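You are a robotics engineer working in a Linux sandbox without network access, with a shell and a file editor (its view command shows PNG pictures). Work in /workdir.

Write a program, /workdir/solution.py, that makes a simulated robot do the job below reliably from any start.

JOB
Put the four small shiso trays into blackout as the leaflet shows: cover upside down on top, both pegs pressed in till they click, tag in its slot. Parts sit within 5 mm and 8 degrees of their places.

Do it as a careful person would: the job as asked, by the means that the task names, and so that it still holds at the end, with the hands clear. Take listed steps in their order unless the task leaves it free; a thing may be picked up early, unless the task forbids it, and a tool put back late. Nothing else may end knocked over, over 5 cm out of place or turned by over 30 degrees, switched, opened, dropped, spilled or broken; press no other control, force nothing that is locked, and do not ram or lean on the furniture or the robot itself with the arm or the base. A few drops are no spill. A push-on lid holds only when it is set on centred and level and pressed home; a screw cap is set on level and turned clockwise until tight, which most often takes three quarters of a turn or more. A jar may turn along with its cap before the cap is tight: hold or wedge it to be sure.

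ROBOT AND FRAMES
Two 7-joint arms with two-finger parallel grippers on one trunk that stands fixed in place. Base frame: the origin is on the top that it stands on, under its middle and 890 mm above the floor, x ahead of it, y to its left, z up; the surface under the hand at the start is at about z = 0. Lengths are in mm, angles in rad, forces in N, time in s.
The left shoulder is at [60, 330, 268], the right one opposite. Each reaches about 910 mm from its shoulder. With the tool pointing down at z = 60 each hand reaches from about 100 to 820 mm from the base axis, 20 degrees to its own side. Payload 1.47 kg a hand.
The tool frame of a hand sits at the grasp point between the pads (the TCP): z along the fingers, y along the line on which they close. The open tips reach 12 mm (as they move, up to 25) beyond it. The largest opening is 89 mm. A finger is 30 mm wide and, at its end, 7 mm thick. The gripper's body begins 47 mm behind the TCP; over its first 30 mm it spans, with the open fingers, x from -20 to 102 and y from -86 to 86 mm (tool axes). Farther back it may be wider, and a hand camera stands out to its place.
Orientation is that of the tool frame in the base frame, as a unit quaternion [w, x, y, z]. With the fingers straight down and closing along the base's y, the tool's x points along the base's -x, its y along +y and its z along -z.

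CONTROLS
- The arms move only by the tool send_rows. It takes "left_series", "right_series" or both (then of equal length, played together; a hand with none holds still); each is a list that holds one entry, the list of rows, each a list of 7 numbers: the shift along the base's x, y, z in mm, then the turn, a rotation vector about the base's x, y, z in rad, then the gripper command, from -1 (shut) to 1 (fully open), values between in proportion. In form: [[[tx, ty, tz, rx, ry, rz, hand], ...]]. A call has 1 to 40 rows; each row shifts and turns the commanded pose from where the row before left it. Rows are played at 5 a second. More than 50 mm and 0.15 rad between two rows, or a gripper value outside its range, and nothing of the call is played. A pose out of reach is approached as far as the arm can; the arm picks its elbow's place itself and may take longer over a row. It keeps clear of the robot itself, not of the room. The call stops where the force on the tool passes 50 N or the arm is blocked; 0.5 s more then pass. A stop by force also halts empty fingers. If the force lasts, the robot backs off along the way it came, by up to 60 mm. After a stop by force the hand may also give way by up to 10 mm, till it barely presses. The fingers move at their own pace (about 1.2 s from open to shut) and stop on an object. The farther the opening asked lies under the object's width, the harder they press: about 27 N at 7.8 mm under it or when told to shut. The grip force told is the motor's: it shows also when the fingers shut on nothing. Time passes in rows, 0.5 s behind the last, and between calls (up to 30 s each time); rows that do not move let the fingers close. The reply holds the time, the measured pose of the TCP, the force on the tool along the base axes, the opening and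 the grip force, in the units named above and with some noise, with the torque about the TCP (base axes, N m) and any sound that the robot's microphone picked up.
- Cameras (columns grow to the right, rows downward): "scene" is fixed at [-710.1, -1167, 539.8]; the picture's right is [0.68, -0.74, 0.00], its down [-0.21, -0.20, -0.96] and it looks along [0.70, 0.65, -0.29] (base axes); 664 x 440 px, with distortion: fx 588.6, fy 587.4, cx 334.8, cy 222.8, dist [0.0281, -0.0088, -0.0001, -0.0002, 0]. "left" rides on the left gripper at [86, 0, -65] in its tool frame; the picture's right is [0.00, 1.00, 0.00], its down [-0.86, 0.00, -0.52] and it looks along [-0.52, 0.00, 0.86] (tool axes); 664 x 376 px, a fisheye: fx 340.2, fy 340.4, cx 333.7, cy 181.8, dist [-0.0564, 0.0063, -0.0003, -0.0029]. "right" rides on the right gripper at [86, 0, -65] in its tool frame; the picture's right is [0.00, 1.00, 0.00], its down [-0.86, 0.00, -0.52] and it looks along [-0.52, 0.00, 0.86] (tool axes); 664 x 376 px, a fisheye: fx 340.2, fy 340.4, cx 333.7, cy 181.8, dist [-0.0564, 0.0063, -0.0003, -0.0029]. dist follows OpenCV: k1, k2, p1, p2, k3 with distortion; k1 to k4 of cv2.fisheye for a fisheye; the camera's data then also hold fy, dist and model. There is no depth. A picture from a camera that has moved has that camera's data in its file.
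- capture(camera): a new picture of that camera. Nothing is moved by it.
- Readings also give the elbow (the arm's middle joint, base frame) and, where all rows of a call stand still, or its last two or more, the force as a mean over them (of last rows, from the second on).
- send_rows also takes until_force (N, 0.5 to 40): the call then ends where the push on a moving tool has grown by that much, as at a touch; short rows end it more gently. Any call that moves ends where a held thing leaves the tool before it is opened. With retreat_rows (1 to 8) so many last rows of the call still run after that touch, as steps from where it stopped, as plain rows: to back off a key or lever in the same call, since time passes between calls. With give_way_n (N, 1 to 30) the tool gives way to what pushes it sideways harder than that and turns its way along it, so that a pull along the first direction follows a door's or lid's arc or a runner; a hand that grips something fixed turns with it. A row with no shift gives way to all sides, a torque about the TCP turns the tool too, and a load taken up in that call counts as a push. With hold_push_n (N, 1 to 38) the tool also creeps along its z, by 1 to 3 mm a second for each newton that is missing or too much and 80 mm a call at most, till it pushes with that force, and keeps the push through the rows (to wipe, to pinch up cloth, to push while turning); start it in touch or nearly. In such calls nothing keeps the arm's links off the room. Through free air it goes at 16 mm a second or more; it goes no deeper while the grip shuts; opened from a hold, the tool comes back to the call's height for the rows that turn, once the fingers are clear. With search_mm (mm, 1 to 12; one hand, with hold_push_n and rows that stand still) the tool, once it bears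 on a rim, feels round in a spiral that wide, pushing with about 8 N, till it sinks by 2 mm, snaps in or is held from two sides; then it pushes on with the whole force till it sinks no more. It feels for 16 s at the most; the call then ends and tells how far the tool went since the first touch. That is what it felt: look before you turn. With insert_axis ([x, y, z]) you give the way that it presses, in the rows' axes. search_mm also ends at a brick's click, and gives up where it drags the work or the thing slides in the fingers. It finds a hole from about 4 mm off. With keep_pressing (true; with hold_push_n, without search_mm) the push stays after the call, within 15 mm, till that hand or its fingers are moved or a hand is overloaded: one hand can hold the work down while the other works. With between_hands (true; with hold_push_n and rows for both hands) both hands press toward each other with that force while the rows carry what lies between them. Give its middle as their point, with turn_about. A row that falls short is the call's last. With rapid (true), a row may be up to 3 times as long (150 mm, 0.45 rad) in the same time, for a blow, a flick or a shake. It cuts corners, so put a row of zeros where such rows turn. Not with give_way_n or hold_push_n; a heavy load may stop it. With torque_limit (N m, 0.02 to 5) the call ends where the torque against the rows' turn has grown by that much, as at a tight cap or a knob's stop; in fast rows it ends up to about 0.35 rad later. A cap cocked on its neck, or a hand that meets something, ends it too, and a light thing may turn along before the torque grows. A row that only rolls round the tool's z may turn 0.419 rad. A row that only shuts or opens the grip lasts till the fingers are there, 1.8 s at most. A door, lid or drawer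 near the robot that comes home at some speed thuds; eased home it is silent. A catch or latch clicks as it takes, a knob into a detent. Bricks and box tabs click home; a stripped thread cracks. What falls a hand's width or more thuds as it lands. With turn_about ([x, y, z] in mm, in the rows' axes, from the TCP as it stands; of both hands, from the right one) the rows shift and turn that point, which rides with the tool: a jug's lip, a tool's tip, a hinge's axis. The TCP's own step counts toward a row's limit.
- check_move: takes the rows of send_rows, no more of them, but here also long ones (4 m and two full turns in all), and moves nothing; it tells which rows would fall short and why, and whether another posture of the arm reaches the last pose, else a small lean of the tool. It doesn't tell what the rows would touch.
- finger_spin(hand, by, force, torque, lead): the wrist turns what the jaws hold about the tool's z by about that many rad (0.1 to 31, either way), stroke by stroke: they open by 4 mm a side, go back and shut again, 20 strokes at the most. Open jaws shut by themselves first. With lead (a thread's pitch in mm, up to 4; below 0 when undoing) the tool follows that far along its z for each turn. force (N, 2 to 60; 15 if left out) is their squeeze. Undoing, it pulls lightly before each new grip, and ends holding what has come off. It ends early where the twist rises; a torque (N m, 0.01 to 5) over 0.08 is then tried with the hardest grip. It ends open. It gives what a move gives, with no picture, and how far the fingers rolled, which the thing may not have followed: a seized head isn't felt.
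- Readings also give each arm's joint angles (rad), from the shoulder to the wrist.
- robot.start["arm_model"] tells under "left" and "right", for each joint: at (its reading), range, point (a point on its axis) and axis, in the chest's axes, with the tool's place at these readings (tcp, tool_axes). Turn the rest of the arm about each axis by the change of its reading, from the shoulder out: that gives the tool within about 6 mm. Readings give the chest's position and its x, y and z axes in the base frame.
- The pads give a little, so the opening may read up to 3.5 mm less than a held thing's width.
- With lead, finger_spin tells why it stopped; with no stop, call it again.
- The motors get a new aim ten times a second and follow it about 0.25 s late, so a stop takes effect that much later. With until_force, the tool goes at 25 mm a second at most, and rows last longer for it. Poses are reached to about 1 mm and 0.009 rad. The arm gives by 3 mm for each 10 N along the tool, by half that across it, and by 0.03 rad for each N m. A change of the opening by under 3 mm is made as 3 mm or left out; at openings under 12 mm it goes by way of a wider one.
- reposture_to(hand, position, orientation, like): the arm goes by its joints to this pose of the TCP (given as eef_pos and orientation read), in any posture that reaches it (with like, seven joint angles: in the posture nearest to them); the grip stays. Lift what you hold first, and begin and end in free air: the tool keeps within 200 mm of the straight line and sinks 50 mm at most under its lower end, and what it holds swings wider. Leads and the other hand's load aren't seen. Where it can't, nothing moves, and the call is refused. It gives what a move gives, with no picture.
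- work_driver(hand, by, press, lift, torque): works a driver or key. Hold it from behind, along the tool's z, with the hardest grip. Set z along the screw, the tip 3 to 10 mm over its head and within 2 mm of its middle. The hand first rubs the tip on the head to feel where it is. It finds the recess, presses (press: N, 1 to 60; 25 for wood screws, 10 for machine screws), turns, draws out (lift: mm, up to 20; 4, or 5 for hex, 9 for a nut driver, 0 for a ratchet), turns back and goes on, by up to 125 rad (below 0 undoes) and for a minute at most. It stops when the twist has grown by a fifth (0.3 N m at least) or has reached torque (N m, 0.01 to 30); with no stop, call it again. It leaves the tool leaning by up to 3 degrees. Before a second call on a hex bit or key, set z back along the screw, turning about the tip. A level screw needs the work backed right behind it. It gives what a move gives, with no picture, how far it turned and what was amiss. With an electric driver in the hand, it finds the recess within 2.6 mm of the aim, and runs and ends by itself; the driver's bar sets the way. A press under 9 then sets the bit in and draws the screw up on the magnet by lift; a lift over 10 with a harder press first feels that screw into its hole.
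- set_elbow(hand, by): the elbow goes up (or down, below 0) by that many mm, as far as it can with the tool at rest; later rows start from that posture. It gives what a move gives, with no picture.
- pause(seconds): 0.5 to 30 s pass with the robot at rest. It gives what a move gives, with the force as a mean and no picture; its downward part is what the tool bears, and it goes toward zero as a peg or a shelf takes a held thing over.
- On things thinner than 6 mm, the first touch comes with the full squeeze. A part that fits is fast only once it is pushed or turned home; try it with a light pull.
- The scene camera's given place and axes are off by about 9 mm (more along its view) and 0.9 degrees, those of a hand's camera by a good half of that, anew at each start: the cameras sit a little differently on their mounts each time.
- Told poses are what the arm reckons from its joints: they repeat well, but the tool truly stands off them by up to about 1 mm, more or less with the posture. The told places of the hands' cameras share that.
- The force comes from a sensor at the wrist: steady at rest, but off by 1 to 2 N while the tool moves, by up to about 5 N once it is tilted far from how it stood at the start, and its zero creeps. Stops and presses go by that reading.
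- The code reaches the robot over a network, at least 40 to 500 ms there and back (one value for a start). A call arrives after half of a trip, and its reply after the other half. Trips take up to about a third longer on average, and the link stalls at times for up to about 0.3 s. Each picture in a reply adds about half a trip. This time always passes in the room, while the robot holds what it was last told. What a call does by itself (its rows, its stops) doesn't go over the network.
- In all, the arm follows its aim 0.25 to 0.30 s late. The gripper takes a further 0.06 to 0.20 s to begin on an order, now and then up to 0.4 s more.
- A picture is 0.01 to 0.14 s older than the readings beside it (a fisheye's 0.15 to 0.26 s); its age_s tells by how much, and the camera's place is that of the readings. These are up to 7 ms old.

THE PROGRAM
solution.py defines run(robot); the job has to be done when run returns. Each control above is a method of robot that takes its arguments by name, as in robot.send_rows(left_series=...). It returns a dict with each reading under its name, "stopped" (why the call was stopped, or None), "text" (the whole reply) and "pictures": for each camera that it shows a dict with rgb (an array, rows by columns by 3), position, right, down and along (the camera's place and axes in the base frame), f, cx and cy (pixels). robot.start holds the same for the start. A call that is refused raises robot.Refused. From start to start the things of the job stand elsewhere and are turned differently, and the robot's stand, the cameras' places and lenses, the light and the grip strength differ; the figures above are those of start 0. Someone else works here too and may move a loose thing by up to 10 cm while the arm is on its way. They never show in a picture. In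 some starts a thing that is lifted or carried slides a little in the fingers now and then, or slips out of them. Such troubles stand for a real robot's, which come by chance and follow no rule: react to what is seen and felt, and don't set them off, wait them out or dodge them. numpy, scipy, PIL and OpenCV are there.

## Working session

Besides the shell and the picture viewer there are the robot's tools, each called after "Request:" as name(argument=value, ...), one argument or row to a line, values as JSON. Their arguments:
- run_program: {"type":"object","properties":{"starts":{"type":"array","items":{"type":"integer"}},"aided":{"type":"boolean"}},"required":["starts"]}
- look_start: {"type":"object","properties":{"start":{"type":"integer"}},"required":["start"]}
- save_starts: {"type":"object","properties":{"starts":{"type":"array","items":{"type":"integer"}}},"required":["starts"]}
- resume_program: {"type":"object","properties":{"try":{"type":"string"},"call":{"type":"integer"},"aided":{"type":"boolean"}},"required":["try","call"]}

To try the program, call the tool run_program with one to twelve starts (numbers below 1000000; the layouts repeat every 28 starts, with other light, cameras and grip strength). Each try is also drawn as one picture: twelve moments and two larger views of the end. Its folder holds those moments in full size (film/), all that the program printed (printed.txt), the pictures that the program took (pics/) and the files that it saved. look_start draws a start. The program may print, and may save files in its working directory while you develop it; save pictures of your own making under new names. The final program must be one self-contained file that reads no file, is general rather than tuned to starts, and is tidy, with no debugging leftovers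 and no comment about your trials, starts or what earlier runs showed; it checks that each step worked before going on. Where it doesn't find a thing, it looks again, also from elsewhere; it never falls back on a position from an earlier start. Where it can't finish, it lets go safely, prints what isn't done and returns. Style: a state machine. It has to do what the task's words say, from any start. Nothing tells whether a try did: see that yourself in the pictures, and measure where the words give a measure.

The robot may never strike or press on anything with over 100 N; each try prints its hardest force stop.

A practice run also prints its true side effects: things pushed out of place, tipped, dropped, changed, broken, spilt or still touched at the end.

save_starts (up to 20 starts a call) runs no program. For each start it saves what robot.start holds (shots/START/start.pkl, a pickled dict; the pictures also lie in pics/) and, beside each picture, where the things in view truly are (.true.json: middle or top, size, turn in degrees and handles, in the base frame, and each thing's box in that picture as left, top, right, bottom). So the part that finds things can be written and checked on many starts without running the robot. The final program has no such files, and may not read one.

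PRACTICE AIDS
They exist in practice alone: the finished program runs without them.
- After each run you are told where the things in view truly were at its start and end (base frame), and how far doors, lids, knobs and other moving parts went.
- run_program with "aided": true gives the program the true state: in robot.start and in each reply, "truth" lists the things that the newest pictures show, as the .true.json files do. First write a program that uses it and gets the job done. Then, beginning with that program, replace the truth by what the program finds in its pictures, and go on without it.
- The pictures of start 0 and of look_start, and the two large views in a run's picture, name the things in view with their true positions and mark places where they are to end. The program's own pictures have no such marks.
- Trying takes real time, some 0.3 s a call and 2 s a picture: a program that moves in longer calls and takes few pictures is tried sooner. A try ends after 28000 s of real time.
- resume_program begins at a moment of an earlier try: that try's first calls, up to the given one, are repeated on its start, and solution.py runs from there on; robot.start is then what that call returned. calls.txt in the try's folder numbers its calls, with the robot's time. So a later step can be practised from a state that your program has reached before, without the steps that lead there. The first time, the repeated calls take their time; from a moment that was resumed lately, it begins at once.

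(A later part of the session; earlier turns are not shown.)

View /workdir/view/scenes0.png

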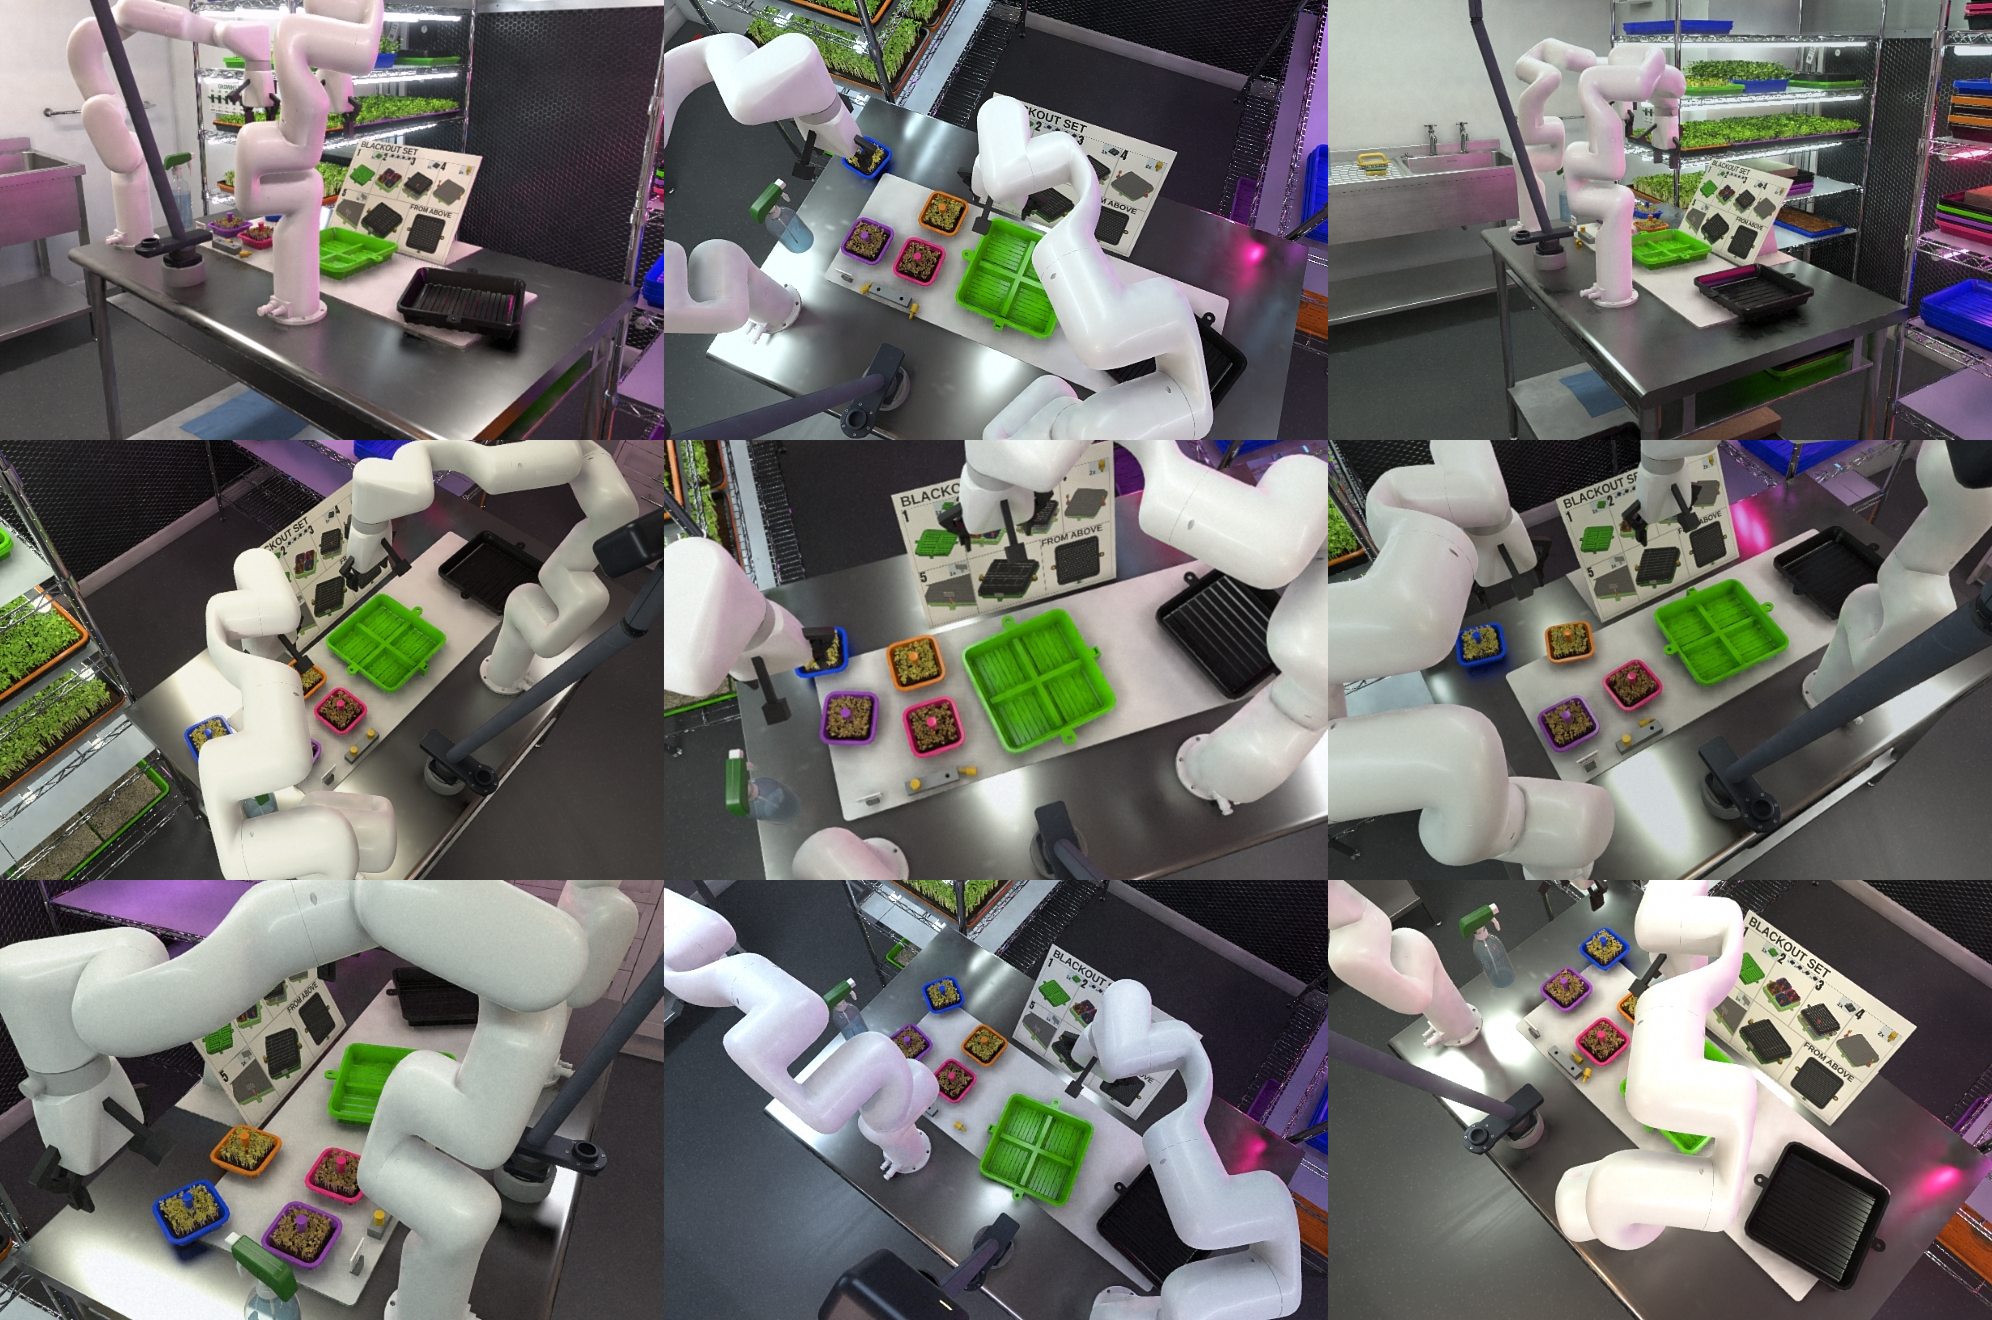

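View /workdir/runs/003_start4/pics/000_scene.png

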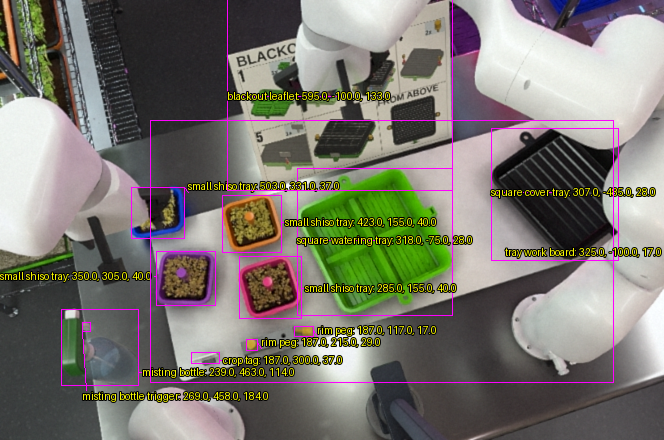

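```bash
cd /workdir; ls -R runs; python3 -c "
import pickle
for k in range(28):
    s=pickle.load(open(f'shots/{k}/start.pkl','rb'))
    print(k, s['arm_model']['left']['point'][0], s['arm_model']['right']['point'][0], s['left_joint angles'], s['right_joint angles'], s['pictures']['left']['f'],s['pictures']['left']['cx'],s['pictures']['left']['cy'],s['pictures']['left']['dist'], s['pictures']['right']['f'],s['pictures']['right']['rgb'].shape)
"
```

```text
runs:
003_start4

runs/003_start4:
pics

runs/003_start4/pics:
000_left.json
000_left.png
000_right.json
000_right.png
000_scene.json
000_scene.png
0 [60.0, 330.0, 0.0] [60.0, -330.0, 0.0] [0.668, -0.344, -0.265, 2.112, -0.091, 1.363, -2.705] [1.037, -0.499, -0.391, 2.162, -0.185, 1.449, -2.429] 340.2 333.7 181.8 [-0.0564  0.0063 -0.0003 -0.0029] 340.2 (376, 664, 3)
1 [60.0, 330.0, 0.0] [60.0, -330.0, 0.0] [0.909, -0.604, -0.319, 2.206, -0.18, 1.517, -2.492] [1.101, -0.396, -0.424, 2.124, -0.162, 1.384, -2.402] 340.2 333.7 181.8 [-0.0564  0.0063 -0.0003 -0.0029] 340.2 (376, 664, 3)
2 [60.0, 330.0, 0.0] [60.0, -330.0, 0.0] [-1.559, -0.298, 1.119, 1.876, 0.271, 1.405, 2.637] [0.644, -0.15, 0.063, 2.016, 0.01, 1.276, -2.436] 340.2 333.7 181.8 [-0.0564  0.0063 -0.0003 -0.0029] 340.2 (376, 664, 3)
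3 [60.0, 330.0, 0.0] [60.0, -330.0, 0.0] [0.911, -0.606, -0.326, 2.238, -0.185, 1.485, -2.485] [1.1, -0.4, -0.422, 2.129, -0.162, 1.381, -2.402] 340.2 333.7 181.8 [-0.0564  0.0063 -0.0003 -0.0029] 340.2 (376, 664, 3)
4 [60.0, 330.0, 0.0] [60.0, -330.0, 0.0] [1.005, -0.881, -0.548, 2.213, -0.417, 1.717, -2.571] [0.469, 0.096, 0.188, 1.55, -0.017, 1.497, -2.482] 340.2 333.7 181.8 [-0.0564  0.0063 -0.0003 -0.0029] 340.2 (376, 664, 3)
5 [60.0, 330.0, 0.0] [60.0, -330.0, 0.0] [0.677, -0.323, -0.264, 2.121, -0.086, 1.333, -2.695] [0.942, -0.169, -0.435, 2.065, -0.073, 1.229, -2.601] 340.2 333.7 181.8 [-0.0564  0.0063 -0.0003 -0.0029] 340.2 (376, 664, 3)
6 [60.0, 330.0, 0.0] [60.0, -330.0, 0.0] [-1.274, -0.398, 0.771, 2.142, 0.284, 1.306, 2.52] [0.628, -0.164, 0.07, 1.943, 0.012, 1.363, -2.447] 340.2 333.7 181.8 [-0.0564  0.0063 -0.0003 -0.0029] 340.2 (376, 664, 3)
7 [60.0, 330.0, 0.0] [60.0, -330.0, 0.0] [-1.515, -0.265, -0.031, 2.004, -0.009, 1.403, 1.599] [0.756, 0.049, 0.086, 1.688, -0.003, 1.405, -2.3] 340.2 333.7 181.8 [-0.0564  0.0063 -0.0003 -0.0029] 340.2 (376, 664, 3)
8 [60.0, 330.0, 0.0] [60.0, -330.0, 0.0] [0.67, -0.339, -0.274, 2.197, -0.094, 1.274, -2.704] [1.042, -0.447, -0.382, 2.107, -0.162, 1.456, -2.428] 340.2 333.7 181.8 [-0.0564  0.0063 -0.0003 -0.0029] 340.2 (376, 664, 3)
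9 [60.0, 330.0, 0.0] [60.0, -330.0, 0.0] [0.677, -0.298, -0.262, 2.187, -0.08, 1.246, -2.691] [1.412, -0.55, -0.829, 2.119, -0.401, 1.428, -2.417] 340.2 333.7 181.8 [-0.0564  0.0063 -0.0003 -0.0029] 340.2 (376, 664, 3)
10 [60.0, 330.0, 0.0] [60.0, -330.0, 0.0] [0.646, -0.393, -0.293, 2.314, -0.119, 1.206, -2.726] [1.044, -0.452, -0.384, 2.115, -0.166, 1.452, -2.426] 340.2 333.7 181.8 [-0.0564  0.0063 -0.0003 -0.0029] 340.2 (376, 664, 3)
11 [60.0, 330.0, 0.0] [60.0, -330.0, 0.0] [1.089, -0.545, -0.426, 2.133, -0.216, 1.513, -2.41] [0.845, -0.281, -0.183, 2.101, -0.052, 1.319, -2.459] 340.2 333.7 181.8 [-0.0564  0.0063 -0.0003 -0.0029] 340.2 (376, 664, 3)
12 [60.0, 330.0, 0.0] [60.0, -330.0, 0.0] [1.04, -0.719, -0.787, 2.22, -0.487, 1.485, -2.705] [0.616, -0.168, 0.073, 1.855, 0.012, 1.454, -2.454] 340.2 333.7 181.8 [-0.0564  0.0063 -0.0003 -0.0029] 340.2 (376, 664, 3)
13 [60.0, 330.0, 0.0] [60.0, -330.0, 0.0] [0.66, -0.386, -0.286, 2.232, -0.112, 1.281, -2.717] [0.838, -0.328, -0.192, 2.084, -0.065, 1.381, -2.477] 340.2 333.7 181.8 [-0.0564  0.0063 -0.0003 -0.0029] 340.2 (376, 664, 3)
14 [60.0, 330.0, 0.0] [60.0, -330.0, 0.0] [1.279, -0.618, -0.787, 2.053, -0.422, 1.557, -2.541] [0.41, 0.044, 0.211, 1.651, -0.01, 1.449, -2.519] 340.2 333.7 181.8 [-0.0564  0.0063 -0.0003 -0.0029] 340.2 (376, 664, 3)
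15 [60.0, 330.0, 0.0] [60.0, -330.0, 0.0] [0.689, -0.244, -0.244, 2.122, -0.061, 1.257, -2.67] [0.855, -0.342, -0.215, 2.131, -0.075, 1.346, -2.475] 340.2 333.7 181.8 [-0.0564  0.0063 -0.0003 -0.0029] 340.2 (376, 664, 3)
16 [60.0, 330.0, 0.0] [60.0, -330.0, 0.0] [1.278, -0.648, -0.967, 2.225, -0.534, 1.354, -2.595] [0.948, -0.33, -0.288, 2.152, -0.098, 1.309, -2.443] 340.2 333.7 181.8 [-0.0564  0.0063 -0.0003 -0.0029] 340.2 (376, 664, 3)
17 [60.0, 330.0, 0.0] [60.0, -330.0, 0.0] [-1.52, -0.258, -0.026, 1.923, -0.007, 1.475, 1.597] [0.75, 0.347, 0.079, 1.52, -0.028, 1.276, -2.309] 340.2 333.7 181.8 [-0.0564  0.0063 -0.0003 -0.0029] 340.2 (376, 664, 3)
18 [60.0, 330.0, 0.0] [60.0, -330.0, 0.0] [-0.962, -0.642, 0.719, 2.356, 0.421, 1.321, 2.681] [0.489, 0.047, 0.131, 1.63, -0.007, 1.466, -2.52] 340.2 333.7 181.8 [-0.0564  0.0063 -0.0003 -0.0029] 340.2 (376, 664, 3)
19 [60.0, 330.0, 0.0] [60.0, -330.0, 0.0] [-1.513, -0.265, -0.031, 2.121, -0.009, 1.285, 1.599] [0.588, 0.213, 0.162, 1.599, -0.035, 1.332, -2.386] 340.2 333.7 181.8 [-0.0564  0.0063 -0.0003 -0.0029] 340.2 (376, 664, 3)
20 [60.0, 330.0, 0.0] [60.0, -330.0, 0.0] [0.824, -0.396, -0.745, 2.21, -0.279, 1.243, -2.932] [0.506, 0.103, 0.161, 1.742, -0.017, 1.299, -2.471] 340.2 333.7 181.8 [-0.0564  0.0063 -0.0003 -0.0029] 340.2 (376, 664, 3)
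21 [60.0, 330.0, 0.0] [60.0, -330.0, 0.0] [0.63, -0.463, -0.29, 2.234, -0.133, 1.354, -2.745] [0.901, -0.347, -0.257, 2.152, -0.089, 1.326, -2.461] 340.2 333.7 181.8 [-0.0564  0.0063 -0.0003 -0.0029] 340.2 (376, 664, 3)
22 [60.0, 330.0, 0.0] [60.0, -330.0, 0.0] [1.171, -0.408, -0.824, 2.002, -0.298, 1.431, -2.709] [1.456, -0.298, -0.885, 2.07, -0.241, 1.272, -2.478] 340.2 333.7 181.8 [-0.0564  0.0063 -0.0003 -0.0029] 340.2 (376, 664, 3)
23 [60.0, 330.0, 0.0] [60.0, -330.0, 0.0] [-1.222, -0.349, 0.785, 2.154, 0.258, 1.25, 2.59] [0.482, 0.056, 0.143, 1.885, -0.009, 1.201, -2.519] 340.2 333.7 181.8 [-0.0564  0.0063 -0.0003 -0.0029] 340.2 (376, 664, 3)
24 [60.0, 330.0, 0.0] [60.0, -330.0, 0.0] [0.768, -0.136, -0.269, 2.115, -0.04, 1.157, -2.627] [1.405, -0.532, -0.841, 2.154, -0.396, 1.377, -2.424] 340.2 333.7 181.8 [-0.0564  0.0063 -0.0003 -0.0029] 340.2 (376, 664, 3)
25 [60.0, 330.0, 0.0] [60.0, -330.0, 0.0] [-1.515, -0.267, -0.031, 2.039, -0.009, 1.368, 1.6] [0.7, 0.262, 0.075, 1.583, -0.021, 1.297, -2.365] 340.2 333.7 181.8 [-0.0564  0.0063 -0.0003 -0.0029] 340.2 (376, 664, 3)
26 [60.0, 330.0, 0.0] [60.0, -330.0, 0.0] [0.817, -0.71, -0.478, 2.295, -0.305, 1.503, -2.679] [0.649, -0.129, 0.07, 2.004, 0.01, 1.267, -2.424] 340.2 333.7 181.8 [-0.0564  0.0063 -0.0003 -0.0029] 340.2 (376, 664, 3)
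27 [60.0, 330.0, 0.0] [60.0, -330.0, 0.0] [1.353, -0.876, -0.824, 2.089, -0.606, 1.707, -2.489] [0.644, -0.119, -0.134, 2.014, -0.017, 1.244, -2.625] 340.2 333.7 181.8 [-0.0564  0.0063 -0.0003 -0.0029] 340.2 (376, 664, 3)
```

```bash
cd /workdir; cat > tools/base.py <<'E'
import numpy as np, cv2, pickle
from scipy.spatial.transform import Rotation as Rot
DOWN=np.diag([-1.,1.,-1.])
def rz(a): return Rot.from_rotvec([0,0,a]).as_matrix()
def ry(a): return Rot.from_rotvec([0,a,0]).as_matrix()
def rx(a): return Rot.from_rotvec([a,0,0]).as_matrix()
D=np.pi/180
class X:
    def __init__(s,robot):
        s.r=robot; s.last=robot.start; s.grip={'left':1.,'right':1.}; s.n=0
    def pose(s,h):
        q=s.last[h+'_orientation']
        return np.array(s.last[h+'_eef_pos'],float),Rot.from_quat([q[1],q[2],q[3],q[0]]).as_matrix()
    def rows(s,h,p,R,step=45,turn=0.14):
        p0,R0=s.pose(h)
        if R is None: R=R0
        d=np.array(p,float)-p0; w=Rot.from_matrix(R@R0.T).as_rotvec()
        n=int(max(1,np.ceil(np.linalg.norm(d)/step),np.ceil(np.linalg.norm(w)/turn)))
        return [[*map(float,d/n),*map(float,w/n),s.grip[h]]]*n
    def send(s,h,rows,**k):
        s.last=s.r.send_rows(**{h+'_series':[rows]},**k)
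        return s.last
    def move(s,h,p,R=None,step=45,**k):
        rows=s.rows(h,p,R,step)
        for i in range(0,len(rows),40):
            r=s.send(h,rows[i:i+40],**k)
        print('move',h,np.round(p,1),'->',r[h+'_eef_pos'],r['stopped'],r[h+'_wrist_force'],r[h+'_joint angles'],list(r.get('pictures',{})))
        return r
    def hand(s,h,w):
        s.grip[h]=float(np.clip(w/89*2-1,-1,1))
        r=s.send(h,[[0,0,0,0,0,0,s.grip[h]]]*2)
        print('hand',h,w,r[h+'_gripper_width'],r[h+'_finger_force'])
        return r
    def snap(s,h,name=None):
        r=s.r.capture(camera=h)
        s.n+=1
        pickle.dump(r,open(f'cap_{name or s.n}.pkl','wb'))
        return r
    def look(s,h,cam,R):
        """camera at cam with tool orientation R"""
        s.move(h,np.array(cam,float)-R@np.array([86,0,-65.]),R)
        return s.snap(h)
E
cat tools/base.py > solution.py; cat >> solution.py <<'E'
def run(robot):
    x=X(robot)
    print(robot.start.keys())
    r=x.look('right',[330,-203,300],ry(-25*D)@DOWN)
    print(r['text']); print(r.keys()); print(x.last['text'])
    x.look('right',[400,-290,290],ry(-25*D)@DOWN)
    x.look('right',[400,-110,290],ry(-25*D)@DOWN)
    x.look('right',[370,-110,200],ry(-25*D)@DOWN)
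    x.look('right',[370,-250,200],ry(-25*D)@DOWN)
    x.look('right',[326,-191,330],ry(31*D)@DOWN)
    x.look('right',[200,-191,170],ry(31*D)@DOWN)
    x.look('right',[150,-191,170],DOWN)
    x.look('right',[295,-588,330],ry(31*D)@DOWN)
    x.look('right',[200,-588,200],DOWN)
    x.look('left',[300,100,400],ry(31*D)@DOWN)
    x.look('left',[200,100,200],ry(31*D)@DOWN)
    x.look('left',[190,189,170],ry(31*D)@DOWN)
    x.look('left',[120,150,170],DOWN)
E
```

```text
(no output)
```

Request:
run_program(
  starts=[0],
  aided=true,
)

```text
start 0: the program ran to its end; ended at 29 s after 28 calls; force stops 0; side effects: none; picture: runs/004_start0/film.png
truly, at the start (base frame, mm): square watering tray middle [326.0, -191.0, 28.0], turned -90.0 degrees; small shiso tray middle [280.0, 184.0, 40.0], turned -91.0 degrees; small shiso tray middle [418.0, 44.0, 40.0], turned 0.0 degrees; small shiso tray middle [280.0, 44.0, 40.0], turned 91.0 degrees; small shiso tray middle [479.0, 182.0, 40.0], turned 108.0 degrees; square cover tray middle [295.0, -588.0, 28.0], turned -157.0 degrees; crop tag middle [182.0, 189.0, 37.0], turned -90.0 degrees; rim peg middle [185.0, -7.0, 17.0], turned 174.0 degrees; rim peg middle [209.0, 110.0, 17.0], turned -83.0 degrees; misting bottle trigger middle [269.0, 358.0, 184.0], turned to -0.0 degrees (shut 0.0, open 20.0); tray work board middle [319.0, -211.0, 17.0], turned -90.0 degrees; misting bottle middle [239.0, 363.0, 114.0], turned 170.0 degrees; blackout leaflet middle [595.0, -203.0, 133.0], turned -91.0 degrees
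truly, at the end (base frame, mm): square watering tray middle [326.0, -191.0, 28.0], turned -90.0 degrees; small shiso tray middle [280.0, 184.0, 40.0], turned -91.0 degrees; small shiso tray middle [418.0, 44.0, 40.0], turned 0.0 degrees; small shiso tray middle [280.0, 44.0, 40.0], turned 91.0 degrees; small shiso tray middle [479.0, 182.0, 40.0], turned 108.0 degrees; square cover tray middle [295.0, -588.0, 28.0], turned -157.0 degrees; crop tag middle [182.0, 189.0, 37.0], turned -90.0 degrees; rim peg middle [185.0, -7.0, 17.0], turned 174.0 degrees; rim peg middle [209.0, 110.0, 17.0], turned -83.0 degrees; misting bottle middle [239.0, 363.0, 114.0], turned 170.0 degrees; misting bottle trigger middle [269.0, 358.0, 184.0], turned to -0.0 degrees (shut 0.0, open 20.0); tray work board middle [319.0, -211.0, 17.0], turned -90.0 degrees
truly, parts that move: misting bottle trigger turns from 0 (shut) to 20 (open) degrees: -0 at the start, -0 to -0 on the way, -0 at the end
left_orientation: [0.001, 0.0, 1.0, 0.0]
left_wrist_force: [0.0, 0.1, 0.1]
left_moment: [-0.02, 0.0, 0.0]
left_gripper_width: 88.9
left_finger_force: 0.1
left_joint angles: [0.668, -0.344, -0.265, 2.112, -0.091, 1.363, -2.705]
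left_elbow: [28.1, 372.9, 561.1]
right_eef_pos: [434.9, -203.0, 278.0]
right_orientation: [0.214, 0.001, 0.977, 0.001]
right_wrist_force: [-0.3, 0.2, 0.0]
right_moment: [-0.02, -0.05, -0.02]
right_gripper_width: 88.9
right_finger_force: 0.0
right_joint angles: [0.867, -0.623, -0.407, 2.536, -0.574, 0.867, -2.346]
right_elbow: [-9.0, -444.0, 533.9]
right joints allow a turn about the tool's z of: [6.283, -1.047]
chest position: [0.3, -0.1, 268.1]
chest axes: [[1.0, 0.0, 0.0], [0.0, 1.0, 0.0], [0.0, 0.0, 1.0]]
move right [ 505.4 -290.   267.4] -> [505.4, -289.3, 267.5] None [-0.2, 0.1, 0.0] [0.843, -0.503, -0.677, 2.447, -0.586, 0.721, -2.611] []
move right [ 505.4 -110.   267.4] -> [505.4, -108.2, 267.2] None [-0.4, 0.1, -0.5] [0.998, -0.194, -0.443, 2.243, -0.456, 0.749, -2.309] []
move right [ 475.4 -110.   177.4] -> [476.2, -112.3, 178.0] None [0.0, 0.1, 0.3] [0.949, -0.143, -0.424, 2.464, -0.588, 0.494, -2.143] []
move right [ 475.4 -250.   177.4] -> [474.6, -249.9, 176.8] None [-0.2, 0.2, 0.1] [0.817, -0.384, -0.649, 2.655, -0.726, 0.449, -2.386] []
move right [ 366.2 -191.   230. ] -> [367.8, -191.0, 230.6] None [0.3, -0.2, -0.4] [1.121, -0.014, -0.808, 2.039, 0.148, 1.634, -2.859] []
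move right [ 240.2 -191.    70. ] -> [239.9, -191.0, 69.9] None [0.3, -0.6, -0.3] [1.213, -0.143, -0.77, 2.676, 0.155, 1.068, -2.78] []
move right [ 236. -191.  105.] -> [236.1, -191.3, 104.5] None [-0.1, 0.0, 0.2] [0.948, -0.794, -0.363, 3.037, -0.328, 0.88, -2.243] []
move right [ 335.2 -588.   230. ] -> [334.6, -587.3, 230.5] None [0.1, -0.1, 0.3] [1.318, -1.012, -1.353, 1.881, -0.899, 2.117, -2.993] []
move right [ 286. -588.  135.] -> [286.3, -588.1, 134.0] None [0.0, 0.0, 0.0] [0.7, -1.463, -1.229, 2.499, -1.232, 1.693, -3.047] []
move left [340.2 100.  300. ] -> [340.1, 99.9, 300.9] None [0.4, 0.2, 0.5] [0.744, -0.014, -0.232, 1.848, 0.251, 1.78, -2.635] []
move left [240.2 100.  100. ] -> [239.4, 100.0, 99.6] None [0.6, -0.2, 0.6] [0.796, -0.042, -0.126, 2.499, 0.358, 1.148, -2.698] []
move left [230.2 189.   70. ] -> [230.7, 188.7, 69.6] None [0.1, 0.0, 0.3] [0.682, -0.136, -0.218, 2.705, 0.246, 1.068, -2.843] []
move left [206. 150. 105.] -> [205.7, 150.8, 105.1] None [0.3, -0.1, 0.1] [0.806, -0.703, 0.106, 3.009, 0.086, 0.84, -2.307] []
```

```bash
cd /workdir; ls -R runs/004_start0; cat runs/004_start0/printed.txt | head -60; cat runs/004_start0/calls.txt | head -40
```

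```text
runs/004_start0:
calls.txt
cap_1.pkl
cap_10.pkl
cap_11.pkl
cap_12.pkl
cap_13.pkl
cap_14.pkl
cap_2.pkl
cap_3.pkl
cap_4.pkl
cap_5.pkl
cap_6.pkl
cap_7.pkl
cap_8.pkl
cap_9.pkl
film
film.png
pics
printed.txt
solution.py

runs/004_start0/film:
00_0s.png
01_0s.png
02_6s.png
03_6s.png
04_13s.png
05_13s.png
06_19s.png
07_19s.png
08_25s.png
09_25s.png
10_29s.png
11_29s.png

runs/004_start0/pics:
000_left.json
000_left.png
000_right.json
000_right.png
000_scene.json
000_scene.png
002_right.json
002_right.png
004_right.json
004_right.png
007_right.json
007_right.png
009_right.json
009_right.png
011_right.json
011_right.png
014_right.json
014_right.png
016_right.json
016_right.png
018_right.json
018_right.png
021_right.json
021_right.png
023_right.json
023_right.png
025_left.json
025_left.png
028_left.json
028_left.png
030_left.json
030_left.png
032_left.json
032_left.png
dict_keys(['stopped', 'text', 't', 'left_eef_pos', 'left_orientation', 'left_wrist_force', 'left_moment', 'left_gripper_width', 'left_finger_force', 'left_joint angles', 'left_elbow', 'right_eef_pos', 'right_orientation', 'right_wrist_force', 'right_moment', 'right_gripper_width', 'right_finger_force', 'right_joint angles', 'right_elbow', 'chest position', 'chest axes', 'truth', 'pictures', 'arm_model'])
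move right [ 435.4 -203.   277.4] -> [434.9, -203.0, 278.0] None [-0.3, 0.2, 0.0] [0.867, -0.623, -0.407, 2.536, -0.574, 0.867, -2.346] []
taken
dict_keys(['stopped', 'text', 'taken', 'truth', 'pictures'])
t: 1.4
left_eef_pos: [418.5, 198.2, 319.2]
left_orientation: [0.001, 0.0, 1.0, 0.0]
left_wrist_force: [0.0, 0.1, 0.1]
left_moment: [-0.02, 0.0, 0.0]
left_gripper_width: 88.9
left_finger_force: 0.1
left_joint angles: [0.668, -0.344, -0.265, 2.112, -0.091, 1.363, -2.705]
left_elbow: [28.1, 372.9, 561.1]
right_eef_pos: [434.9, -203.0, 278.0]
right_orientation: [0.214, 0.001, 0.977, 0.001]
right_wrist_force: [-0.3, 0.2, 0.0]
right_moment: [-0.02, -0.05, -0.02]
right_gripper_width: 88.9
right_finger_force: 0.0
right_joint angles: [0.867, -0.623, -0.407, 2.536, -0.574, 0.867, -2.346]
right_elbow: [-9.0, -444.0, 533.9]
right joints allow a turn about the tool's z of: [6.283, -1.047]
chest position: [0.3, -0.1, 268.1]
chest axes: [[1.0, 0.0, 0.0], [0.0, 1.0, 0.0], [0.0, 0.0, 1.0]]
move right [ 505.4 -290.   267.4] -> [505.4, -289.3, 267.5] None [-0.2, 0.1, 0.0] [0.843, -0.503, -0.677, 2.447, -0.586, 0.721, -2.611] []
move right [ 505.4 -110.   267.4] -> [505.4, -108.2, 267.2] None [-0.4, 0.1, -0.5] [0.998, -0.194, -0.443, 2.243, -0.456, 0.749, -2.309] []
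move right [ 475.4 -110.   177.4] -> [476.2, -112.3, 178.0] None [0.0, 0.1, 0.3] [0.949, -0.143, -0.424, 2.464, -0.588, 0.494, -2.143] []
move right [ 475.4 -250.   177.4] -> [474.6, -249.9, 176.8] None [-0.2, 0.2, 0.1] [0.817, -0.384, -0.649, 2.655, -0.726, 0.449, -2.386] []
move right [ 366.2 -191.   230. ] -> [367.8, -191.0, 230.6] None [0.3, -0.2, -0.4] [1.121, -0.014, -0.808, 2.039, 0.148, 1.634, -2.859] []
move right [ 240.2 -191.    70. ] -> [239.9, -191.0, 69.9] None [0.3, -0.6, -0.3] [1.213, -0.143, -0.77, 2.676, 0.155, 1.068, -2.78] []
move right [ 236. -191.  105.] -> [236.1, -191.3, 104.5] None [-0.1, 0.0, 0.2] [0.948, -0.794, -0.363, 3.037, -0.328, 0.88, -2.243] []
move right [ 335.2 -588.   230. ] -> [334.6, -587.3, 230.5] None [0.1, -0.1, 0.3] [1.318, -1.012, -1.353, 1.881, -0.899, 2.117, -2.993] []
move right [ 286. -588.  135.] -> [286.3, -588.1, 134.0] None [0.0, 0.0, 0.0] [0.7, -1.463, -1.229, 2.499, -1.232, 1.693, -3.047] []
move left [340.2 100.  300. ] -> [340.1, 99.9, 300.9] None [0.4, 0.2, 0.5] [0.744, -0.014, -0.232, 1.848, 0.251, 1.78, -2.635] []
move left [240.2 100.  100. ] -> [239.4, 100.0, 99.6] None [0.6, -0.2, 0.6] [0.796, -0.042, -0.126, 2.499, 0.358, 1.148, -2.698] []
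move left [230.2 189.   70. ] -> [230.7, 188.7, 69.6] None [0.1, 0.0, 0.3] [0.682, -0.136, -0.218, 2.705, 0.246, 1.068, -2.843] []
move left [206. 150. 105.] -> [205.7, 150.8, 105.1] None [0.3, -0.1, 0.1] [0.806, -0.703, 0.106, 3.009, 0.086, 0.84, -2.307] []
1 1.4 s send_rows
2 1.6 s capture
3 3.8 s send_rows
4 4.0 s capture
5 5.8 s send_rows
6 6.0 s capture
7 8.2 s send_rows
8 8.4 s capture
9 10.0 s send_rows
10 10.2 s capture
11 12.8 s send_rows
12 12.9 s capture
13 14.7 s send_rows
14 14.9 s capture
15 16.5 s send_rows
16 16.7 s capture
17 19.5 s send_rows
18 19.7 s capture
19 21.2 s send_rows
20 21.4 s capture
21 23.0 s send_rows
22 23.2 s capture
23 25.0 s send_rows
24 25.1 s capture
25 26.5 s send_rows
26 26.6 s capture
27 28.2 s send_rows
28 28.4 s capture
```

```bash
cd /workdir; cat > tools/mont.py <<'E'
import sys
from PIL import Image, ImageDraw
# usage: mont.py out cols scale files...
out,cols,sc=sys.argv[1],int(sys.argv[2]),float(sys.argv[3]); fs=sys.argv[4:]
ims=[]
for f in fs:
    im=Image.open(f).convert('RGB')
    if ('left' in f or 'right' in f) and 'pics' in f: im=im.rotate(180)
    im=im.resize((int(im.width*sc),int(im.height*sc)),Image.LANCZOS)
    ImageDraw.Draw(im).text((3,3),f.split('/')[-1],fill=(255,255,0))
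    ims.append(im)
w=max(i.width for i in ims);h=max(i.height for i in ims)
W=Image.new('RGB',(w*cols,h*((len(ims)+cols-1)//cols)))
for i,im in enumerate(ims): W.paste(im,(w*(i%cols),h*(i//cols)))
W.save(out)
E
P=runs/004_start0/pics; python3 tools/mont.py view/a.png 2 1.5 $P/004_right.png $P/007_right.png $P/009_right.png $P/011_right.png;  python3 tools/mont.py view/b.png 2 1.5 $P/014_right.png $P/016_right.png $P/018_right.png $P/021_right.png $P/023_right.png $P/025_left.png;  python3 tools/mont.py view/c.png 2 1.5 $P/028_left.png $P/030_left.png $P/032_left.png $P/002_right.png
```

```text
(no output)
```

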